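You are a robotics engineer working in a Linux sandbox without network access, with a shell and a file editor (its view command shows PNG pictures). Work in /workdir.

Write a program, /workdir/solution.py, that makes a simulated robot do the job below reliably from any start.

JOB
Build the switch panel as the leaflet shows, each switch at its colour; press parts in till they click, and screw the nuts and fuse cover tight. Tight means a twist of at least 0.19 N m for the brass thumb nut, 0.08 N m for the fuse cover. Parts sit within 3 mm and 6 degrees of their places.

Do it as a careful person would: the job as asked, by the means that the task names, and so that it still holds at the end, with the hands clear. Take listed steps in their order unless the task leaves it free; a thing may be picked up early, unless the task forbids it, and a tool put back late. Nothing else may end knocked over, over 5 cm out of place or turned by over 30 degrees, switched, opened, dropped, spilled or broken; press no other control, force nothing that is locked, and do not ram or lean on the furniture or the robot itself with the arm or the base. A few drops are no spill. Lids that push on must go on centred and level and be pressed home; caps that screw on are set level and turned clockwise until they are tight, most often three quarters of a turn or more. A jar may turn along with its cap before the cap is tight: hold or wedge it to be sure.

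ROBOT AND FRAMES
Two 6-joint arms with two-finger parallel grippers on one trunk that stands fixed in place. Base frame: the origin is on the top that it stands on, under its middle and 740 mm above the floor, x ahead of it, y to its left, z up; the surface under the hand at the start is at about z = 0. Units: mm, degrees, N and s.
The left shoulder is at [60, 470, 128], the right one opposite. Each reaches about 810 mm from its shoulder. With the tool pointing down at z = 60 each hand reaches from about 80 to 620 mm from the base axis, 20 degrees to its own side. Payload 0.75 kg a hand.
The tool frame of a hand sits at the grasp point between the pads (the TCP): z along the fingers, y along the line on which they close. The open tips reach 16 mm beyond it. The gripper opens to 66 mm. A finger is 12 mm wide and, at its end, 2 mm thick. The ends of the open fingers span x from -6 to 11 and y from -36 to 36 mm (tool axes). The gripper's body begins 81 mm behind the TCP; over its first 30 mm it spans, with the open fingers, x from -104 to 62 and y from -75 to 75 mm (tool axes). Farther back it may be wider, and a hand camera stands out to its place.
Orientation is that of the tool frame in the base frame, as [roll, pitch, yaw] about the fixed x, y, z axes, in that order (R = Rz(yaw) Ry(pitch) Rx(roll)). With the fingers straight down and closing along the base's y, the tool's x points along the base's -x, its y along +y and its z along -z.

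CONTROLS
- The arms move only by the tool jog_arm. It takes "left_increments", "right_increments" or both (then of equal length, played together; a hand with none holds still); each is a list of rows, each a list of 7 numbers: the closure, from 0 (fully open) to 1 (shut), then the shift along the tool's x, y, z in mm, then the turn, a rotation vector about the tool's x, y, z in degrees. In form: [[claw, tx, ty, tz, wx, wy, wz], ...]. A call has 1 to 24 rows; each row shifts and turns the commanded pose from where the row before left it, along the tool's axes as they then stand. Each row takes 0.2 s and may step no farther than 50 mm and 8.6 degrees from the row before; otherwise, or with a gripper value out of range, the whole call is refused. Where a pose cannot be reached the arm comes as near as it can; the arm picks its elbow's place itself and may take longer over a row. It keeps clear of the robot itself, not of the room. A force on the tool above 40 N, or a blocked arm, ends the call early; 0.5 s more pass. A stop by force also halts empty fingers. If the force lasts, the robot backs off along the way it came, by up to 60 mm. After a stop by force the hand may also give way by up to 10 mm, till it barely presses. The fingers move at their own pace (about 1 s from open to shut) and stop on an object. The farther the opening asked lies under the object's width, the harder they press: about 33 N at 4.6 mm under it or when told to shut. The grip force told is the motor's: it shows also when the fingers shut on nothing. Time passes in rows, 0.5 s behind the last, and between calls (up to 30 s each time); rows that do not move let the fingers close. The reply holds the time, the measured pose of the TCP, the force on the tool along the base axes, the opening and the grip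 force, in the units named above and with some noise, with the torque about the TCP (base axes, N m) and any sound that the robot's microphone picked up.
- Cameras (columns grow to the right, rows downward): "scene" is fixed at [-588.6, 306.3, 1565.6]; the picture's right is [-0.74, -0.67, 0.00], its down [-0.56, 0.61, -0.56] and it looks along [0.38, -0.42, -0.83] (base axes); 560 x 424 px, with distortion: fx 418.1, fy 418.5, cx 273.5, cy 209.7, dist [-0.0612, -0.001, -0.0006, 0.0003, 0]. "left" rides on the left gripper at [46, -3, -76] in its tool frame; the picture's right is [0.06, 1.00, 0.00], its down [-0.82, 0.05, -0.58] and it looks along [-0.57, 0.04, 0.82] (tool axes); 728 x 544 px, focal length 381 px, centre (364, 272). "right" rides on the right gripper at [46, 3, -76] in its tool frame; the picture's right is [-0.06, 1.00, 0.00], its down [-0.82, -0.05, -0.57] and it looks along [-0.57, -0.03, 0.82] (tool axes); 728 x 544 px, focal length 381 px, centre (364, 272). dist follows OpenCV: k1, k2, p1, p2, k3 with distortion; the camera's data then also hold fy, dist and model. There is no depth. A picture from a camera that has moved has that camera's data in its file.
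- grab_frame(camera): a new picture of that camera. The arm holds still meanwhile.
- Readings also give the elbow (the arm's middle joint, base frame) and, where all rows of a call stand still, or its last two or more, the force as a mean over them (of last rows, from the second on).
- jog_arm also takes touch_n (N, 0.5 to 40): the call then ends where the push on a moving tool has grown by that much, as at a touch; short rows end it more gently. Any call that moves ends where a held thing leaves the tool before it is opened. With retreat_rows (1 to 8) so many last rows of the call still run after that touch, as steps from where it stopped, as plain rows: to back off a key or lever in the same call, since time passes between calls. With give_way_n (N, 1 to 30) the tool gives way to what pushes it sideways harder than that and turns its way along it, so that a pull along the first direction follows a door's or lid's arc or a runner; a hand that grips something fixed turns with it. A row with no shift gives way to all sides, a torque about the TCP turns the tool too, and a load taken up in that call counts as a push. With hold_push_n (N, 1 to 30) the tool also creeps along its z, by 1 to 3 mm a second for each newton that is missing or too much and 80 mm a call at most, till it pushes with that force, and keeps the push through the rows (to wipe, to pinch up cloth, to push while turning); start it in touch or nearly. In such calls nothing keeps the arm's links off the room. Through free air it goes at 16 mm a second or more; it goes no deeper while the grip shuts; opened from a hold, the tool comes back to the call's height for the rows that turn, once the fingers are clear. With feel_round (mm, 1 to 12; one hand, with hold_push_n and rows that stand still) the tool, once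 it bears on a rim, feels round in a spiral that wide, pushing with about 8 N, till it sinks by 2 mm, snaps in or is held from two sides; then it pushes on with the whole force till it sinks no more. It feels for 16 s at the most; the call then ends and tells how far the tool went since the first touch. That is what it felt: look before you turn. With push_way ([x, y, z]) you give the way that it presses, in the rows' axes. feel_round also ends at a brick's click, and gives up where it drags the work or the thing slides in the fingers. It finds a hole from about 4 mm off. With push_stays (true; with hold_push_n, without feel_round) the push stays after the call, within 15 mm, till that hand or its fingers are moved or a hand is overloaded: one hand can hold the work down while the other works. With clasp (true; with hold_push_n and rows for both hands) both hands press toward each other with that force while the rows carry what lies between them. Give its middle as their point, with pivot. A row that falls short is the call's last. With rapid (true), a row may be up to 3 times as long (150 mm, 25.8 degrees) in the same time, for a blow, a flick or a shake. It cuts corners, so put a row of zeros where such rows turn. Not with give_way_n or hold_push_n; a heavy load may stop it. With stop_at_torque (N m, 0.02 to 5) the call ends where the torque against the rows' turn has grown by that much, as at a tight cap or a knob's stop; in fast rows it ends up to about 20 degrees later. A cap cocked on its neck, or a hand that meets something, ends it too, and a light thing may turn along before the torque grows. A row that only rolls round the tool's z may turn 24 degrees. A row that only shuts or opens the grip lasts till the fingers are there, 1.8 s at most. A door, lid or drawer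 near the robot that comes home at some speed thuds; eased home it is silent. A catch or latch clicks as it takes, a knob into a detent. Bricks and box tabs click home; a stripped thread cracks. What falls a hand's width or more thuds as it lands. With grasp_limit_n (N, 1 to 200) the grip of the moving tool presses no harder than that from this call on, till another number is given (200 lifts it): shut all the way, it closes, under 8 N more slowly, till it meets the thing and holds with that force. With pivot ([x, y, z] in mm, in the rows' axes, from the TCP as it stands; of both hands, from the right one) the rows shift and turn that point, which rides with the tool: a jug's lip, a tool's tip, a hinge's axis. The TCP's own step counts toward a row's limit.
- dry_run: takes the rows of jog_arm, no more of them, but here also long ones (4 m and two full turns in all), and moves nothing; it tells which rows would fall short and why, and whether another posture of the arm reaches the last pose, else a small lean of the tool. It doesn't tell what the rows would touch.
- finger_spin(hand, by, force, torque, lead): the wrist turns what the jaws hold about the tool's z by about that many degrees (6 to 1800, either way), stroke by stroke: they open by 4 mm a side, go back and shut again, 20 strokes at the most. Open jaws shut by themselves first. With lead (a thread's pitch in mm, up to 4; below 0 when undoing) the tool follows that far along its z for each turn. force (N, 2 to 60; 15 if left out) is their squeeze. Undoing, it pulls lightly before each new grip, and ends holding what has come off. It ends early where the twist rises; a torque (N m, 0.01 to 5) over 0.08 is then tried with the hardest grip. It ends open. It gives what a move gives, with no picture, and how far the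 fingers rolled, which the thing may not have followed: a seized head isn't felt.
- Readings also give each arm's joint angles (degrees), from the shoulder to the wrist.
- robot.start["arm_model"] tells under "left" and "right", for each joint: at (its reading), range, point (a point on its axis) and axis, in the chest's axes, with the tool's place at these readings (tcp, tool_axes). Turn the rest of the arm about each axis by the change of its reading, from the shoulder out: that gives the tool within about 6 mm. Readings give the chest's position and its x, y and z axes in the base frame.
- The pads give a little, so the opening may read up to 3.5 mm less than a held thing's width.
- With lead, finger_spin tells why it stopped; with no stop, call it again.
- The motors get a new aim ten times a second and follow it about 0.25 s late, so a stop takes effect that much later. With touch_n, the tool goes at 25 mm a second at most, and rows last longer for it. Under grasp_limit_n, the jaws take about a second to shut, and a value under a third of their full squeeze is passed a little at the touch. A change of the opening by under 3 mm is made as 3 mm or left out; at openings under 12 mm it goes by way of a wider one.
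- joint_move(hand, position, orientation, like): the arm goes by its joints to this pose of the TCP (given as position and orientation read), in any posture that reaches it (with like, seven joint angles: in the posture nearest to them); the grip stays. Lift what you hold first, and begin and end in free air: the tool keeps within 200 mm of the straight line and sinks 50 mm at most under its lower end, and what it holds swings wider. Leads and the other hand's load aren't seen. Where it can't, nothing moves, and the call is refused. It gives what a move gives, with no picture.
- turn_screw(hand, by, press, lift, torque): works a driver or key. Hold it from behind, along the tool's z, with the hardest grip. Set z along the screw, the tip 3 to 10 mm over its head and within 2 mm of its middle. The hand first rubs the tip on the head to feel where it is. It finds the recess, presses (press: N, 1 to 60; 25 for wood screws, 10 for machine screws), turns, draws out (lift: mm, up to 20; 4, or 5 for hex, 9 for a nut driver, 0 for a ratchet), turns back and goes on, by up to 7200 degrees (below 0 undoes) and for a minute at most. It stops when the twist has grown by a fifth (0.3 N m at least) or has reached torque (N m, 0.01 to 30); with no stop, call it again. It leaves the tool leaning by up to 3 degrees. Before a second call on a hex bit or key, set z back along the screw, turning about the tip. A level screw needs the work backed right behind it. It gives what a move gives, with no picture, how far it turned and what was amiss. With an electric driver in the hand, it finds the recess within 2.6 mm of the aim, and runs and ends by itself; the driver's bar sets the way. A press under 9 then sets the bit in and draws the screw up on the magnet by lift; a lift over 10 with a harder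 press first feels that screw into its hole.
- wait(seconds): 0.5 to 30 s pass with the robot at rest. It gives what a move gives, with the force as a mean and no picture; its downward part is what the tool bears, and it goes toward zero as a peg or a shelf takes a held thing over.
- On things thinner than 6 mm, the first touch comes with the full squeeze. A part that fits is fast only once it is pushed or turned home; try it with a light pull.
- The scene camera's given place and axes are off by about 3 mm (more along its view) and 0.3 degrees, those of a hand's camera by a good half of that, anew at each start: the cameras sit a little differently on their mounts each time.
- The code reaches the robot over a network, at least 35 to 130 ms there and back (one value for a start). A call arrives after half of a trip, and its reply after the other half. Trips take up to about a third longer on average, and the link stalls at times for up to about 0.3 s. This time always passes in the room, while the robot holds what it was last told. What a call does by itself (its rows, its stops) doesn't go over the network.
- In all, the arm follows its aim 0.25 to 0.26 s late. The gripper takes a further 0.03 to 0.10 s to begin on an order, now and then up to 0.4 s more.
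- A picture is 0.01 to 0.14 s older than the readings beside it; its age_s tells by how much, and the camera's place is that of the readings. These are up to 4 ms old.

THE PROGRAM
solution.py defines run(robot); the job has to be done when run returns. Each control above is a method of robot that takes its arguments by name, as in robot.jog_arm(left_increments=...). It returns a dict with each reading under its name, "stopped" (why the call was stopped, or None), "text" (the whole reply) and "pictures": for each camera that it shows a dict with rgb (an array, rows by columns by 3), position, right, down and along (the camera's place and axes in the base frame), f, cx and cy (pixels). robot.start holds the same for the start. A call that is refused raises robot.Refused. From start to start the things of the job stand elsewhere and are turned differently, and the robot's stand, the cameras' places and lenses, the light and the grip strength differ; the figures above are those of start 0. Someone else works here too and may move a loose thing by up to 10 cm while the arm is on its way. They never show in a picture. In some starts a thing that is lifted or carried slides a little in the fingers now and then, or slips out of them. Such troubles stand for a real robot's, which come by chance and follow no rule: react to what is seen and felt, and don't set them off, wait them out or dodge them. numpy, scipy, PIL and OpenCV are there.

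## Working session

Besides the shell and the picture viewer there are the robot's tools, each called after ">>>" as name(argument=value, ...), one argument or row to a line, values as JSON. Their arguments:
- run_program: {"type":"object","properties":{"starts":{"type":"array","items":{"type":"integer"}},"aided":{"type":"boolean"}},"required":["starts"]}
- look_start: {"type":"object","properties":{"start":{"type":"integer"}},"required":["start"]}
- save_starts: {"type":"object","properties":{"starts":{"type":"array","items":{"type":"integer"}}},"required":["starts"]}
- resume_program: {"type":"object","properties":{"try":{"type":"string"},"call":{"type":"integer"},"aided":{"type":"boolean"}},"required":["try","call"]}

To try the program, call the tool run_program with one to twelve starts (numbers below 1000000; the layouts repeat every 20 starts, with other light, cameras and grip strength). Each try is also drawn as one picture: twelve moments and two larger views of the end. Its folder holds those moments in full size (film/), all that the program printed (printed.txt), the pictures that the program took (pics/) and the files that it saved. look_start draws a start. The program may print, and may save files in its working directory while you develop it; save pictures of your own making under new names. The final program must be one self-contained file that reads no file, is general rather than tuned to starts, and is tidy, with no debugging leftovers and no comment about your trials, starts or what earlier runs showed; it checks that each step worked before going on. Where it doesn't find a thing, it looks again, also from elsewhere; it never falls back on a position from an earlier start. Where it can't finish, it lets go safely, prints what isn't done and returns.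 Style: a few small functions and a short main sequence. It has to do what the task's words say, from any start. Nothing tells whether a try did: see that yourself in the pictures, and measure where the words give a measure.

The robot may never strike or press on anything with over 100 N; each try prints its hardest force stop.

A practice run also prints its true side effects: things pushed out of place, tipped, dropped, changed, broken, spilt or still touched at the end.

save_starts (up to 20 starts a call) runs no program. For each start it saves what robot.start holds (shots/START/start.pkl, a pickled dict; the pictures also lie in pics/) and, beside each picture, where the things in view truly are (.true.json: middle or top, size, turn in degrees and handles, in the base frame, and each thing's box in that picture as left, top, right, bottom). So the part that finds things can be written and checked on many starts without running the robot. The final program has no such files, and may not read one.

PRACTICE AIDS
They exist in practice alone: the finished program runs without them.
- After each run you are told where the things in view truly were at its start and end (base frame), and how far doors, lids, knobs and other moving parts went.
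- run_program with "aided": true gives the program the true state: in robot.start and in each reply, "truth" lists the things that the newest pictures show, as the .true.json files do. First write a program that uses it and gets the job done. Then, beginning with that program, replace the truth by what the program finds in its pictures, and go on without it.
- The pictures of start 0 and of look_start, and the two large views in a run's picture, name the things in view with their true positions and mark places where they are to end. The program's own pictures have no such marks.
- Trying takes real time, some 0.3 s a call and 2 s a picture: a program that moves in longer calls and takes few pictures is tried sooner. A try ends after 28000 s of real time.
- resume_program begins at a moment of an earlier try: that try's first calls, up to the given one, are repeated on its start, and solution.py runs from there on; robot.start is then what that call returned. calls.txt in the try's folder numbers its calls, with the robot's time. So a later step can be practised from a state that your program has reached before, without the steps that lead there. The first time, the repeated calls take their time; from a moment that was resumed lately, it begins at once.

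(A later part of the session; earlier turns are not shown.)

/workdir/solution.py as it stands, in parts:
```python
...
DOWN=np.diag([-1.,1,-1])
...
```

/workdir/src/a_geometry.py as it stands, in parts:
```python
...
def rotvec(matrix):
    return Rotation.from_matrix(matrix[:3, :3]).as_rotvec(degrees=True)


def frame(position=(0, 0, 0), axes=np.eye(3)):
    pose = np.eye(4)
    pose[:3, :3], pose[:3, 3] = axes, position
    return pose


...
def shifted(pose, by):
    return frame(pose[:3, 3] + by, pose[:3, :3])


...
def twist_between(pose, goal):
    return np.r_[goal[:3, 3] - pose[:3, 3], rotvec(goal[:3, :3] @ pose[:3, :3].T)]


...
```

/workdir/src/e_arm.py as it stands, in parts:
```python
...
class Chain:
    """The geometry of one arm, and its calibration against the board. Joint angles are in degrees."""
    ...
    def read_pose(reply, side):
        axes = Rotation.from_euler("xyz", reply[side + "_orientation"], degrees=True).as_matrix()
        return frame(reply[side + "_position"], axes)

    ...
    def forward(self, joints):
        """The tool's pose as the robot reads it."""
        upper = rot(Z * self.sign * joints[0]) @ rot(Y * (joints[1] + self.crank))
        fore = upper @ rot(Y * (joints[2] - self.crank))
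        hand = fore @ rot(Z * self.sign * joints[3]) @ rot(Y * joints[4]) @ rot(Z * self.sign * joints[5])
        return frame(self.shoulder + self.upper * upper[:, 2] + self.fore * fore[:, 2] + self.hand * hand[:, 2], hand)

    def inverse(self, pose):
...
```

View /workdir/pics/m.png

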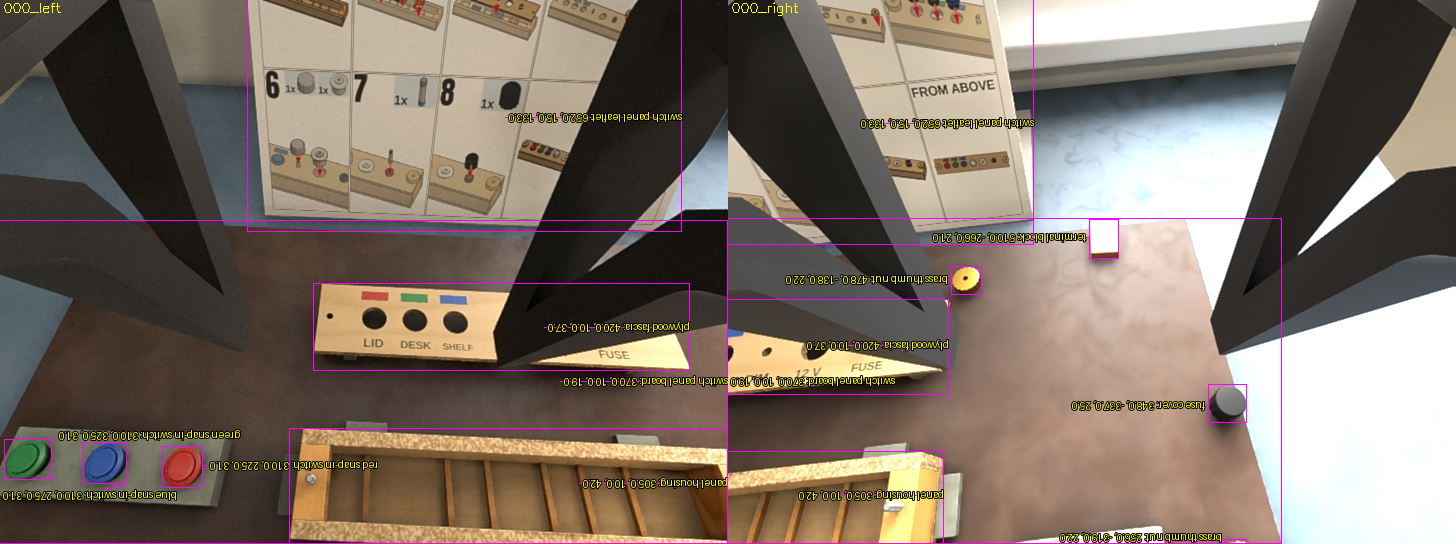

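```bash
cd /workdir; ls runs/004_start16/pics | head -80; cat runs/004_start16/solution.py | tail -32
```

```text
000_left.json
000_left.png
000_right.json
000_right.png
000_scene.json
000_scene.png
005_left.json
005_left.png
007_left.json
007_left.png
009_left.json
009_left.png
012_left.json
012_left.png
014_left.json
014_left.png
017_left.json
017_left.png
019_left.json
019_left.png
021_left.json
021_left.png
024_left.json
024_left.png
026_left.json
026_left.png
029_left.json
029_left.png
031_left.json
031_left.png
033_left.json
033_left.png
038_left.json
038_left.png
041_left.json
041_left.png
046_left.json
046_left.png
048_left.json
048_left.png
052_left.json
052_left.png
054_left.json
054_left.png
060_right.json
060_right.png
062_right.json
062_right.png
064_right.json
064_right.png
067_right.json
067_right.png
069_right.json
069_right.png
072_right.json
072_right.png
074_right.json
074_right.png
076_right.json
076_right.png
079_right.json
079_right.png
081_right.json
081_right.png
084_right.json
084_right.png
086_right.json
086_right.png
088_right.json
088_right.png
093_right.json
093_right.png
096_right.json
096_right.png
101_right.json
101_right.png
103_right.json
103_right.png
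108_right.json
108_right.png
    T={}
    for t in robot.start['truth']: T.setdefault(t['name'],[]).append(t)
    b=np.array(T['switch panel board'][0]['centre']);b[2]=0
    def shot(A,p,*e):
        if A.go(p,E(*e)) : A.pic()
    for A,sg in((L,1),(Rr,-1)):
        A.go([300,sg*300,250],E())
    for A,sg in((L,1),(Rr,-1)):
        shot(A,b+[-60,sg*260,260],0,25)
        shot(A,b+[-60,sg*150,240],-sg*30,15)
        shot(A,b+[-65,sg*130,130],0,0)
        shot(A,b+[-65,sg*130,100],-sg*90,0)
        shot(A,b+[-65,sg*60,100],-sg*90,0)
        shot(A,b+[-65,sg*60,100],0,0)
        shot(A,b+[-65,sg*20,100],0,10)
        shot(A,b+[-65,sg*20,100],0,-30)
        shot(A,b+[30,sg*110,100],0,0)
        shot(A,b+[50,sg*120,80],-sg*60,-35)
        shot(A,b+[-65,sg*240,120],0,0)
        rk=b+([-60,265,0] if sg>0 else [-110,-240,0])
        shot(A,rk+[0,0,85],0,0)
        shot(A,rk+[0,0,85],-sg*45,-30)
        for n,ts in T.items():
            for t in ts:
                if n.split()[-1] in('driver','unit','block','nut','knob','cover') and t['centre'][1]*sg>0:
                    c=np.array(t['centre']);c[2]=t['foot_top_z'][1]
                    A.go([*A.p[:2],140],E(-sg*20,-10)); A.go([*c[:2],140],E(-sg*20,-10))
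                    shot(A,c+[0,0,32],-sg*20,-5)
                    shot(A,c+[0,0,28],-sg*45,-35)
        A.go([*A.p[:2],150],E(-sg*20,-20))
        A.go([300,sg*300,250],E())
    pickle.dump(LOG,open('log.pkl','wb'))
```

```bash
cd /workdir; cut -c1-170 runs/005_start15/log.txt | head -50; python3 -c "
import pickle
S=pickle.load(open('shots/0/start.pkl','rb'));print(S['arm_model']['left']['range']);print(S['text'][:600]);print({k:v for k,v in S['pictures']['left'].items() if k!='rgb'})"
```

```text
left 2.2 cmd [400. 300. 300.] err [-2.  -2.4 -1. ] [-0.5  0.4 -0.1] dq [ 0.23 -0.06  0.08  0.6   0.02  0.15] [1.0, -2.4, 1.2] 66.0 None
left 4.3 cmd [400. 300. 300.] err [-2.  -2.4 -1. ] [-0.5  0.4 -0.1] dq [ 0.23 -0.06  0.08  0.6   0.02  0.15] [1.0, -2.0, 0.6] 66.0 None
left 6.8 cmd [400. 300. 300.] err [-2.  -1.6 -1. ] [-0.3  0.3 -0.1] dq [ 0.27 -0.1   0.15  0.3   0.1   0.24] [2.9, -1.3, 0.5] 50.0 None
left 9.2 cmd [400. 300. 300.] err [-2.4 -1.7 -1.3] [-0.3  0.4 -0.2] dq [ 0.26 -0.14  0.2   0.43  0.11  0.11] [0.2, -0.4, -0.5] 33.0 None
left 11.8 cmd [400. 300. 300.] err [-2.6 -2.2 -1. ] [-0.6  0.4 -0.2] dq [ 0.22 -0.21  0.21  0.69 -0.04  0.09] [1.7, -1.4, 1.3] 17.0 None
left 14.2 cmd [400. 300. 300.] err [-2.4 -1.9 -0.8] [-0.5  0.3 -0.2] dq [ 0.2  -0.24  0.25  0.59 -0.1   0.04] [1.5, -1.4, -0.2] 0.0 None
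left 17.3 cmd [400. 300. 300.] err [-2.2 -1.9 -0.9] [-0.5  0.2 -0.3] dq [ 0.17 -0.28  0.34  0.57 -0.28 -0.02] [0.6, -1.6, 1.2] 65.6 None
right 19.5 cmd [ 400. -300.  300.] err [ 0.   2.1 -1.7] [0.6 0.6 0.2] dq [-0.21  0.23 -0.13  1.05 -0.17 -0.36] [0.6, 2.7, 0.5] 66.0 None
right 21.7 cmd [ 400. -300.  300.] err [ 0.   2.1 -1.8] [0.6 0.6 0.2] dq [-0.21  0.23 -0.11  1.04 -0.19 -0.36] [1.7, 1.2, 1.6] 66.0 None
right 24.1 cmd [ 400. -300.  300.] err [ 0.   1.  -1.5] [0.3 0.4 0.3] dq [-0.2   0.1   0.02  0.71 -0.2  -0.42] [2.4, 1.0, 1.9] 50.0 None
right 26.5 cmd [ 400. -300.  300.] err [-0.3  0.9 -1.4] [0.3 0.3 0.3] dq [-0.15  0.01  0.13  0.6  -0.25 -0.32] [1.7, 2.0, 1.0] 33.0 None
right 28.9 cmd [ 400. -300.  300.] err [-0.2  1.  -1. ] [0.4 0.3 0.3] dq [-0.2  -0.    0.07  0.73 -0.28 -0.46] [1.7, 1.3, 1.8] 17.0 None
right 31.4 cmd [ 400. -300.  300.] err [-0.4  0.3 -1.6] [0.2 0.4 0.1] dq [-0.17  0.03  0.11  0.56 -0.08 -0.25] [1.2, 1.3, 1.2] 0.0 None
right 34.4 cmd [ 400. -300.  300.] err [-0.3  0.4 -1.6] [0.2 0.4 0.1] dq [-0.17  0.05  0.09  0.56 -0.08 -0.25] [1.3, 0.6, 0.5] 66.0 None
right 37.0 cmd [330. -60. 200.] err [ 0.1 -2.8  0.5] [-0.1 -0.2  0.2] dq [-0.1  -0.62  0.92 -0.22 -0.33 -0.32] [-1.7, -3.1, -1.9] 26.0 None
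left 40.4 cmd [330.  20. 260.] err [-0.3  4.  -0.1] [0.1 0.3 0.4] dq [-0.28 -0.64  0.82  0.04 -0.02  0.15] [-1.5, 2.8, -0.3] 65.6 None
right 43.8 cmd [330. -60. 200.] err [-0.1 -1.8  1.8] [-0.2  0.1 -0.1] dq [-0.1  -0.15 -0.09 -0.03  0.47 -0.  ] [-2.4, -3.6, -1.4] 26.0 None
right 46.1 cmd [330. -60. 200.] err [ 0.2 -0.2  1.9] [0.1 0.1 0.4] dq [-0.07  0.02 -0.4   0.1   0.36 -0.46] [0.4, 0.8, -0.3] 26.0 None
left 47.9 cmd [330. 130. 280.] err [-1.  -1.  -2.2] [-0.1  0.3 -0. ] dq [ 0.16  0.08  0.39  0.35 -0.26 -0.19] [1.7, -1.5, 1.4] 65.6 None
right 50.1 cmd [330. -60. 200.] err [1.2 0.  1.3] [ 0.2 -0.2 -0.4] dq [-0.09 -0.04 -0.18 -0.06 -0.05  0.3 ] [0.1, 1.5, 1.4] 26.0 None
right 53.6 cmd [330. -60. 200.] err [ 0.  -1.3  0.5] [-0.3  0.2  0.2] dq [-0.08  0.06 -0.19 -0.    0.49 -0.28] [-1.1, -2.4, -1.1] 26.0 None
[[-175.0, 175.0], [-104.0, 70.0], [0.0, 0.0], [2.0, 178.0], [-175.0, 175.0], [-105.0, 126.0], [-175.0, 175.0]]
t: 0.0
left_position: [333.9, 115.1, 232.8]
left_orientation: [178.9, -0.9, 179.7]
left_contact_force: [0.6, 0.1, 0.8]
left_moment: [-0.01, -0.06, -0.01]
left_finger_gap: 65.9
left_gripper_force: 0.0
left_joint angles: [52.3, 19.4, 0.0, 62.6, 0.0, 99.4, 52.0]
left_elbow: [155.0, 346.0, 391.0]
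right_position: [336.0, -249.2, 235.2]
right_orientation: [-179.2, -0.8, -179.8]
right_contact_force: [-0.3, 0.4, 1.0]
right_moment: [0.0, -0.01, -0.03]
right_finger_gap: 65.9
right_gripper_force: 0.0
right_joint angles: [38.7, -0.4, 0.0, 89.1, -0.1, 92.4, 38.5]
right_elbow: [105.0, -433.8, 428.2]
chest p
{'position': array([287.7, 112.1, 310.4]), 'right': array([-0.0552,  0.9983,  0.0208]), 'down': array([0.8247, 0.034 , 0.5646]), 'along': array([ 0.5629,  0.0483, -0.8251]), 'f': 381.4, 'cx': 364.0, 'cy': 272.0, 'age_s': 0.122}
```

```bash
cd /workdir; cat > dev/x1.py <<'EOF'

import pickle
def log(*a): print(*a,file=open('log.txt','a'))
def run(robot):
    np.set_printoptions(suppress=True,linewidth=200,precision=2)
    rng=np.random.default_rng(1);D=[]
    for h,sg in(('left',1),('right',-1)):
        C=Chain(robot.start,h)
        def jm(P):
            r=robot.joint_move(hand=h,position=P[:3,3].tolist(),orientation=Rotation.from_matrix(P[:3,:3]).as_euler('xyz',degrees=True).tolist())
            log('jm',r['t'],C.inverse(C.read_pose(r,h))-C.inverse(P),twist_between(P,C.read_pose(r,h)),r['text'].split('\n')[0][:200]);return r
        P=frame((280,sg*130,150),DOWN)
        try:
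            r=jm(P);log(r['text'])
            for d in((0,0,0),(1,0,0),(3,0,0),(0,0,-40),(0,0,0)): jm(shifted(P,d))
        except robot.Refused as e: log('ref',e)
        q0=aim=C.inverse(P)
        def play(aims):
            nonlocal aim
            rows=[]
            for a in aims:
                s=inv(C.forward(aim))@C.forward(a);rows.append([0.,*map(float,s[:3,3]),*map(float,rotvec(s))]);aim=a
            r=robot.jog_arm(**{h+'_increments':rows});q=C.inverse(C.read_pose(r,h));D.append((h,aim,q,len(aims)));return q
        for k in range(10):
            d=rng.choice([-1,1],6)*rng.uniform(2,3,6)*(1 if k%2==0 else 0)+q0-aim
            q=play([aim+d*s for s in(.4,.7,.9,1)]);log(h,'big  ',(aim-q)*np.sign(d),np.sign(d))
            q2=play([aim]);log(h,'still',(q2-q)*np.sign(d));q=q2
            for st in (.3,.15):
                q2=play([aim+st*np.sign(d)]);log(h,'step',st,(q2-q)*np.sign(d),(aim-q2)*np.sign(d));q=q2
        jm(frame((300,sg*470,300),DOWN))
    pickle.dump(D,open('log.pkl','wb'))
EOF
cat src/*.py dev/x1.py > solution.py
```

```text
(no output)
```

>>> run_program(
  starts=[0,15],
  aided=true,
)

```text
start 0: the program ran to its end; ended at 94 s after 94 calls; force stops 0; side effects: none; picture: runs/007_start0/film.png
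truly, at the start (base frame, mm): led driver middle [214.0, 345.0, 22.0], turned 113.0 degrees; plywood fascia middle [420.0, 10.0, 37.0], turned -90.0 degrees; terminal block middle [510.0, -266.0, 21.0], turned 86.0 degrees; brass thumb nut middle [478.0, -138.0, 22.0], turned -167.0 degrees; brass thumb nut middle [256.0, -319.0, 22.0], turned 83.0 degrees; red snap-in switch middle [310.0, 225.0, 31.0], turned -90.0 degrees; green snap-in switch middle [310.0, 325.0, 31.0], turned -90.0 degrees; blue snap-in switch middle [310.0, 275.0, 31.0], turned -90.0 degrees; dimmer knob middle [225.0, -117.0, 23.0], turned -147.0 degrees; fuse cover middle [348.0, -337.0, 25.0], turned 17.0 degrees; panel housing middle [305.0, 10.0, 42.0], turned -90.0 degrees; switch panel board middle [370.0, 10.0, 19.0], turned -90.0 degrees; switch panel leaflet middle [652.0, 15.0, 133.0], turned -89.0 degrees
truly, at the end (base frame, mm): led driver middle [214.0, 345.0, 22.0], turned 113.0 degrees; dimmer unit middle [459.0, 340.0, 41.0], turned 36.0 degrees; plywood fascia middle [420.0, 10.0, 37.0], turned -90.0 degrees; terminal block middle [510.0, -266.0, 21.0], turned 86.0 degrees; brass thumb nut middle [478.0, -138.0, 22.0], turned -167.0 degrees; red snap-in switch middle [310.0, 225.0, 31.0], turned -90.0 degrees; green snap-in switch middle [310.0, 325.0, 31.0], turned -90.0 degrees; blue snap-in switch middle [310.0, 275.0, 31.0], turned -90.0 degrees; dimmer knob middle [225.0, -117.0, 23.0], turned -147.0 degrees; fuse cover middle [348.0, -337.0, 25.0], turned 17.0 degrees

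start 15: the program ran to its end; ended at 88 s after 94 calls; force stops 0; side effects: none; picture: runs/007_start15/film.png
truly, at the start (base frame, mm): led driver middle [352.0, 281.0, 22.0], turned -95.0 degrees; dimmer unit middle [143.0, 246.0, 41.0], turned -160.0 degrees; plywood fascia middle [320.0, 10.0, 37.0], turned -90.0 degrees; terminal block middle [389.0, 30.0, 21.0], turned -81.0 degrees; brass thumb nut middle [413.0, -213.0, 22.0], turned 3.0 degrees; brass thumb nut middle [405.0, -275.0, 22.0], turned 2.0 degrees; red snap-in switch middle [210.0, 225.0, 31.0], turned -90.0 degrees; green snap-in switch middle [210.0, 325.0, 31.0], turned -90.0 degrees; blue snap-in switch middle [210.0, 275.0, 31.0], turned -90.0 degrees; round outlet middle [160.0, -205.0, 33.0], turned -90.0 degrees; dimmer knob middle [225.0, -308.0, 23.0], turned -5.0 degrees; fuse cover middle [357.0, -211.0, 25.0], turned 161.0 degrees; switch panel board middle [270.0, 10.0, 19.0], turned -90.0 degrees; panel housing middle [205.0, 10.0, 42.0], turned -90.0 degrees; switch panel leaflet middle [566.0, -47.0, 133.0], turned -91.0 degrees
truly, at the end (base frame, mm): led driver middle [352.0, 281.0, 22.0], turned -95.0 degrees; dimmer unit middle [143.0, 246.0, 41.0], turned -160.0 degrees; plywood fascia middle [320.0, 10.0, 37.0], turned -90.0 degrees; terminal block middle [389.0, 30.0, 21.0], turned -81.0 degrees; brass thumb nut middle [413.0, -213.0, 22.0], turned 3.0 degrees; brass thumb nut middle [405.0, -275.0, 22.0], turned 2.0 degrees; red snap-in switch middle [210.0, 225.0, 31.0], turned -90.0 degrees; green snap-in switch middle [210.0, 325.0, 31.0], turned -90.0 degrees; blue snap-in switch middle [210.0, 275.0, 31.0], turned -90.0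 degrees; round outlet middle [160.0, -205.0, 33.0], turned -90.0 degrees; dimmer knob middle [225.0, -308.0, 23.0], turned -5.0 degrees; fuse cover middle [357.0, -211.0, 25.0], turned 161.0 degrees
```

```bash
cd /workdir; cut -c1-170 runs/007_start0/log.txt | head -52; python3 -c "
import pickle,numpy as np
np.set_printoptions(suppress=True,precision=2)
for s in(0,15):
  D=pickle.load(open(f'runs/007_start{s}/log.pkl','rb'))
  for h in('left','right'):
    E=np.array([d[1]-d[2] for d in D if d[0]==h]).reshape(-1,4,6)
    for k in (0,1,3): print(s,h,k,abs(E[:,k]).mean(0),abs(E[:,k]).std(0))
"
```

```text
jm 1.4 [-0.15  1.56 -0.08 -0.16  0.22 -0.43] [  1.4    0.8  -10.6    1.5    0.8   -0.31] t: 1.4
t: 1.4
left_position: [281.4, 130.8, 139.4]
left_orientation: [178.5, -0.8, 179.7]
left_contact_force: [2.5, -1.8, -0.4]
left_moment: [0.0, 0.03, 0.0]
left_finger_gap: 65.9
left_gripper_force: 0.1
left_joint angles: [56.9, 11.8, 0.0, 91.8, -0.1, 78.1, 56.6]
left_elbow: [124.9, 370.0, 409.9]
right_position: [336.0, -249.2, 235.2]
right_orientation: [-179.2, -0.8, -179.8]
right_contact_force: [-0.1, 0.2, 0.2]
right_moment: [0.02, 0.02, -0.02]
right_finger_gap: 65.9
right_gripper_force: 0.2
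right_joint angles: [38.7, -0.4, 0.0, 89.1, -0.1, 92.4, 38.5]
right_elbow: [105.0, -433.8, 428.2]
chest position: [-0.0, 0.1, 128.0]
chest axes: [[1.0, 0.0, 0.0], [0.0, 1.0, 0.0], [0.0, 0.0, 1.0]]
jm 2.2 [-0.16  1.58  0.03 -0.16  0.08 -0.43] [  1.4    0.9  -11.3    1.5    0.8   -0.31] t: 2.2
jm 3.0 [-0.07  1.45  0.21 -0.1  -0.05 -0.36] [  0.5    0.8  -11.3    1.4    0.8   -0.31] t: 3.0
jm 3.9 [ 0.17  1.24  0.49 -0.1  -0.13 -0.12] [ -1.5    0.8  -11.3    1.4    0.8   -0.31] t: 3.9
jm 4.8 [-0.23  0.27  0.03 -0.06  0.14 -0.51] [ 1.1  1.6 -2.1  0.4  0.2 -0.3] t: 4.8
jm 5.8 [-0.15  1.43  1.31 -0.16 -0.33 -0.44] [ -1.2    4.8  -16.7    2.1    1.19  -0.32] t: 5.8
left big   [ 0.44 -0.23 -0.17  0.35  0.15  0.33] [-1.  1.  1.  1. -1. -1.]
left still [-0.01  0.02 -0.01  0.    0.01 -0.01]
left step 0.3 [0.51 0.41 0.27 0.56 0.41 0.39] [ 0.24 -0.36 -0.14  0.08  0.03  0.25]
left step 0.15 [ 0.04  0.11  0.02 -0.    0.13  0.04] [ 0.35 -0.32 -0.01  0.23  0.05  0.35]
left big   [0.42 1.59 1.15 0.33 0.13 0.42] [ 1. -1. -1. -1.  1.  1.]
left still [ 0.08 -0.04  0.18  0.22  0.11  0.14]
left step 0.3 [0.29 0.42 0.09 0.44 0.1  0.5 ] [ 0.34  1.51  1.18 -0.03  0.22  0.08]
left step 0.15 [ 0.14  0.17  0.26 -0.01  0.43  0.14] [ 0.35  1.49  1.07  0.12 -0.06  0.1 ]
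left big   [0.39 1.7  0.3  0.08 0.44 0.22] [ 1. -1.  1. -1. -1.  1.]
left still [-0.01 -0.01 -0.01 -0.   -0.   -0.01]
left step 0.3 [0.31 0.43 0.54 0.25 0.48 0.08] [0.4  1.58 0.08 0.13 0.26 0.45]
left step 0.15 [0.35 0.24 0.28 0.31 0.31 0.43] [ 0.2   1.49 -0.05 -0.04  0.1   0.17]
left big   [ 0.31 -0.34  1.01  0.15  0.02  0.24] [-1.  1. -1.  1.  1. -1.]
left still [0.   0.06 0.12 0.   0.06 0.  ]
left step 0.3 [0.25 0.12 0.03 0.2  0.15 0.3 ] [ 0.36 -0.21  1.17  0.25  0.1   0.24]
left step 0.15 [0.04 0.04 0.05 0.08 0.07 0.06] [ 0.47 -0.1   1.27  0.32  0.19  0.33]
left big   [ 0.43  1.42 -0.12  0.31  0.23  0.37] [-1. -1.  1.  1.  1. -1.]
left still [-0.02 -0.04 -0.04 -0.06  0.07 -0.03]
left step 0.3 [0.3  0.18 0.21 0.25 0.3  0.36] [0.45 1.58 0.01 0.41 0.16 0.34]
left step 0.15 [ 0.02  0.25  0.22  0.11  0.23 -0.06] [ 0.58  1.48 -0.06  0.45  0.08  0.55]
left big   [ 0.53 -0.34  1.03  0.24  0.1   0.49] [ 1.  1. -1. -1. -1.  1.]
left still [ 0.07  0.08  0.07 -0.    0.01  0.07]
left step 0.3 [0.25 0.05 0.04 0.25 0.54 0.31] [ 0.51 -0.17  1.22  0.28 -0.15  0.41]
left step 0.15 [0.16 0.26 0.25 0.08 0.07 0.28] [ 0.5  -0.28  1.12  0.35 -0.07  0.28]
left big   [0.38 1.51 0.97 0.14 0.15 0.11] [-1. -1. -1. -1. -1.  1.]
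left still [-0.03  0.02 -0.03  0.09  0.06  0.05]
left step 0.3 [0.27 0.17 0.45 0.33 0.02 0.15] [0.44 1.62 0.85 0.01 0.37 0.21]
0 left 0 [0.38 0.96 0.54 0.2  0.21 0.28] [0.07 0.64 0.43 0.1  0.17 0.13]
0 left 1 [0.37 0.97 0.51 0.17 0.17 0.26] [0.07 0.62 0.4  0.11 0.16 0.12]
0 left 3 [0.39 0.93 0.54 0.2  0.13 0.27] [0.11 0.63 0.48 0.14 0.1  0.13]
0 right 0 [0.39 0.92 0.61 0.15 0.2  0.26] [0.05 0.65 0.38 0.08 0.15 0.12]
0 right 1 [0.38 0.96 0.6  0.11 0.14 0.28] [0.06 0.6  0.39 0.08 0.1  0.12]
0 right 3 [0.39 0.89 0.57 0.08 0.19 0.3 ] [0.07 0.51 0.39 0.05 0.12 0.15]
15 left 0 [0.34 0.98 0.44 0.14 0.16 0.35] [0.09 0.66 0.38 0.08 0.12 0.12]
15 left 1 [0.34 0.98 0.44 0.14 0.18 0.36] [0.09 0.62 0.38 0.07 0.09 0.13]
15 left 3 [0.37 1.04 0.54 0.19 0.2  0.35] [0.13 0.65 0.32 0.12 0.11 0.1 ]
15 right 0 [0.26 0.92 0.54 0.14 0.2  0.32] [0.07 0.65 0.46 0.06 0.08 0.15]
15 right 1 [0.26 0.92 0.55 0.13 0.19 0.31] [0.07 0.65 0.43 0.06 0.07 0.15]
15 right 3 [0.33 0.94 0.56 0.16 0.18 0.21] [0.09 0.63 0.44 0.07 0.12 0.1 ]
```

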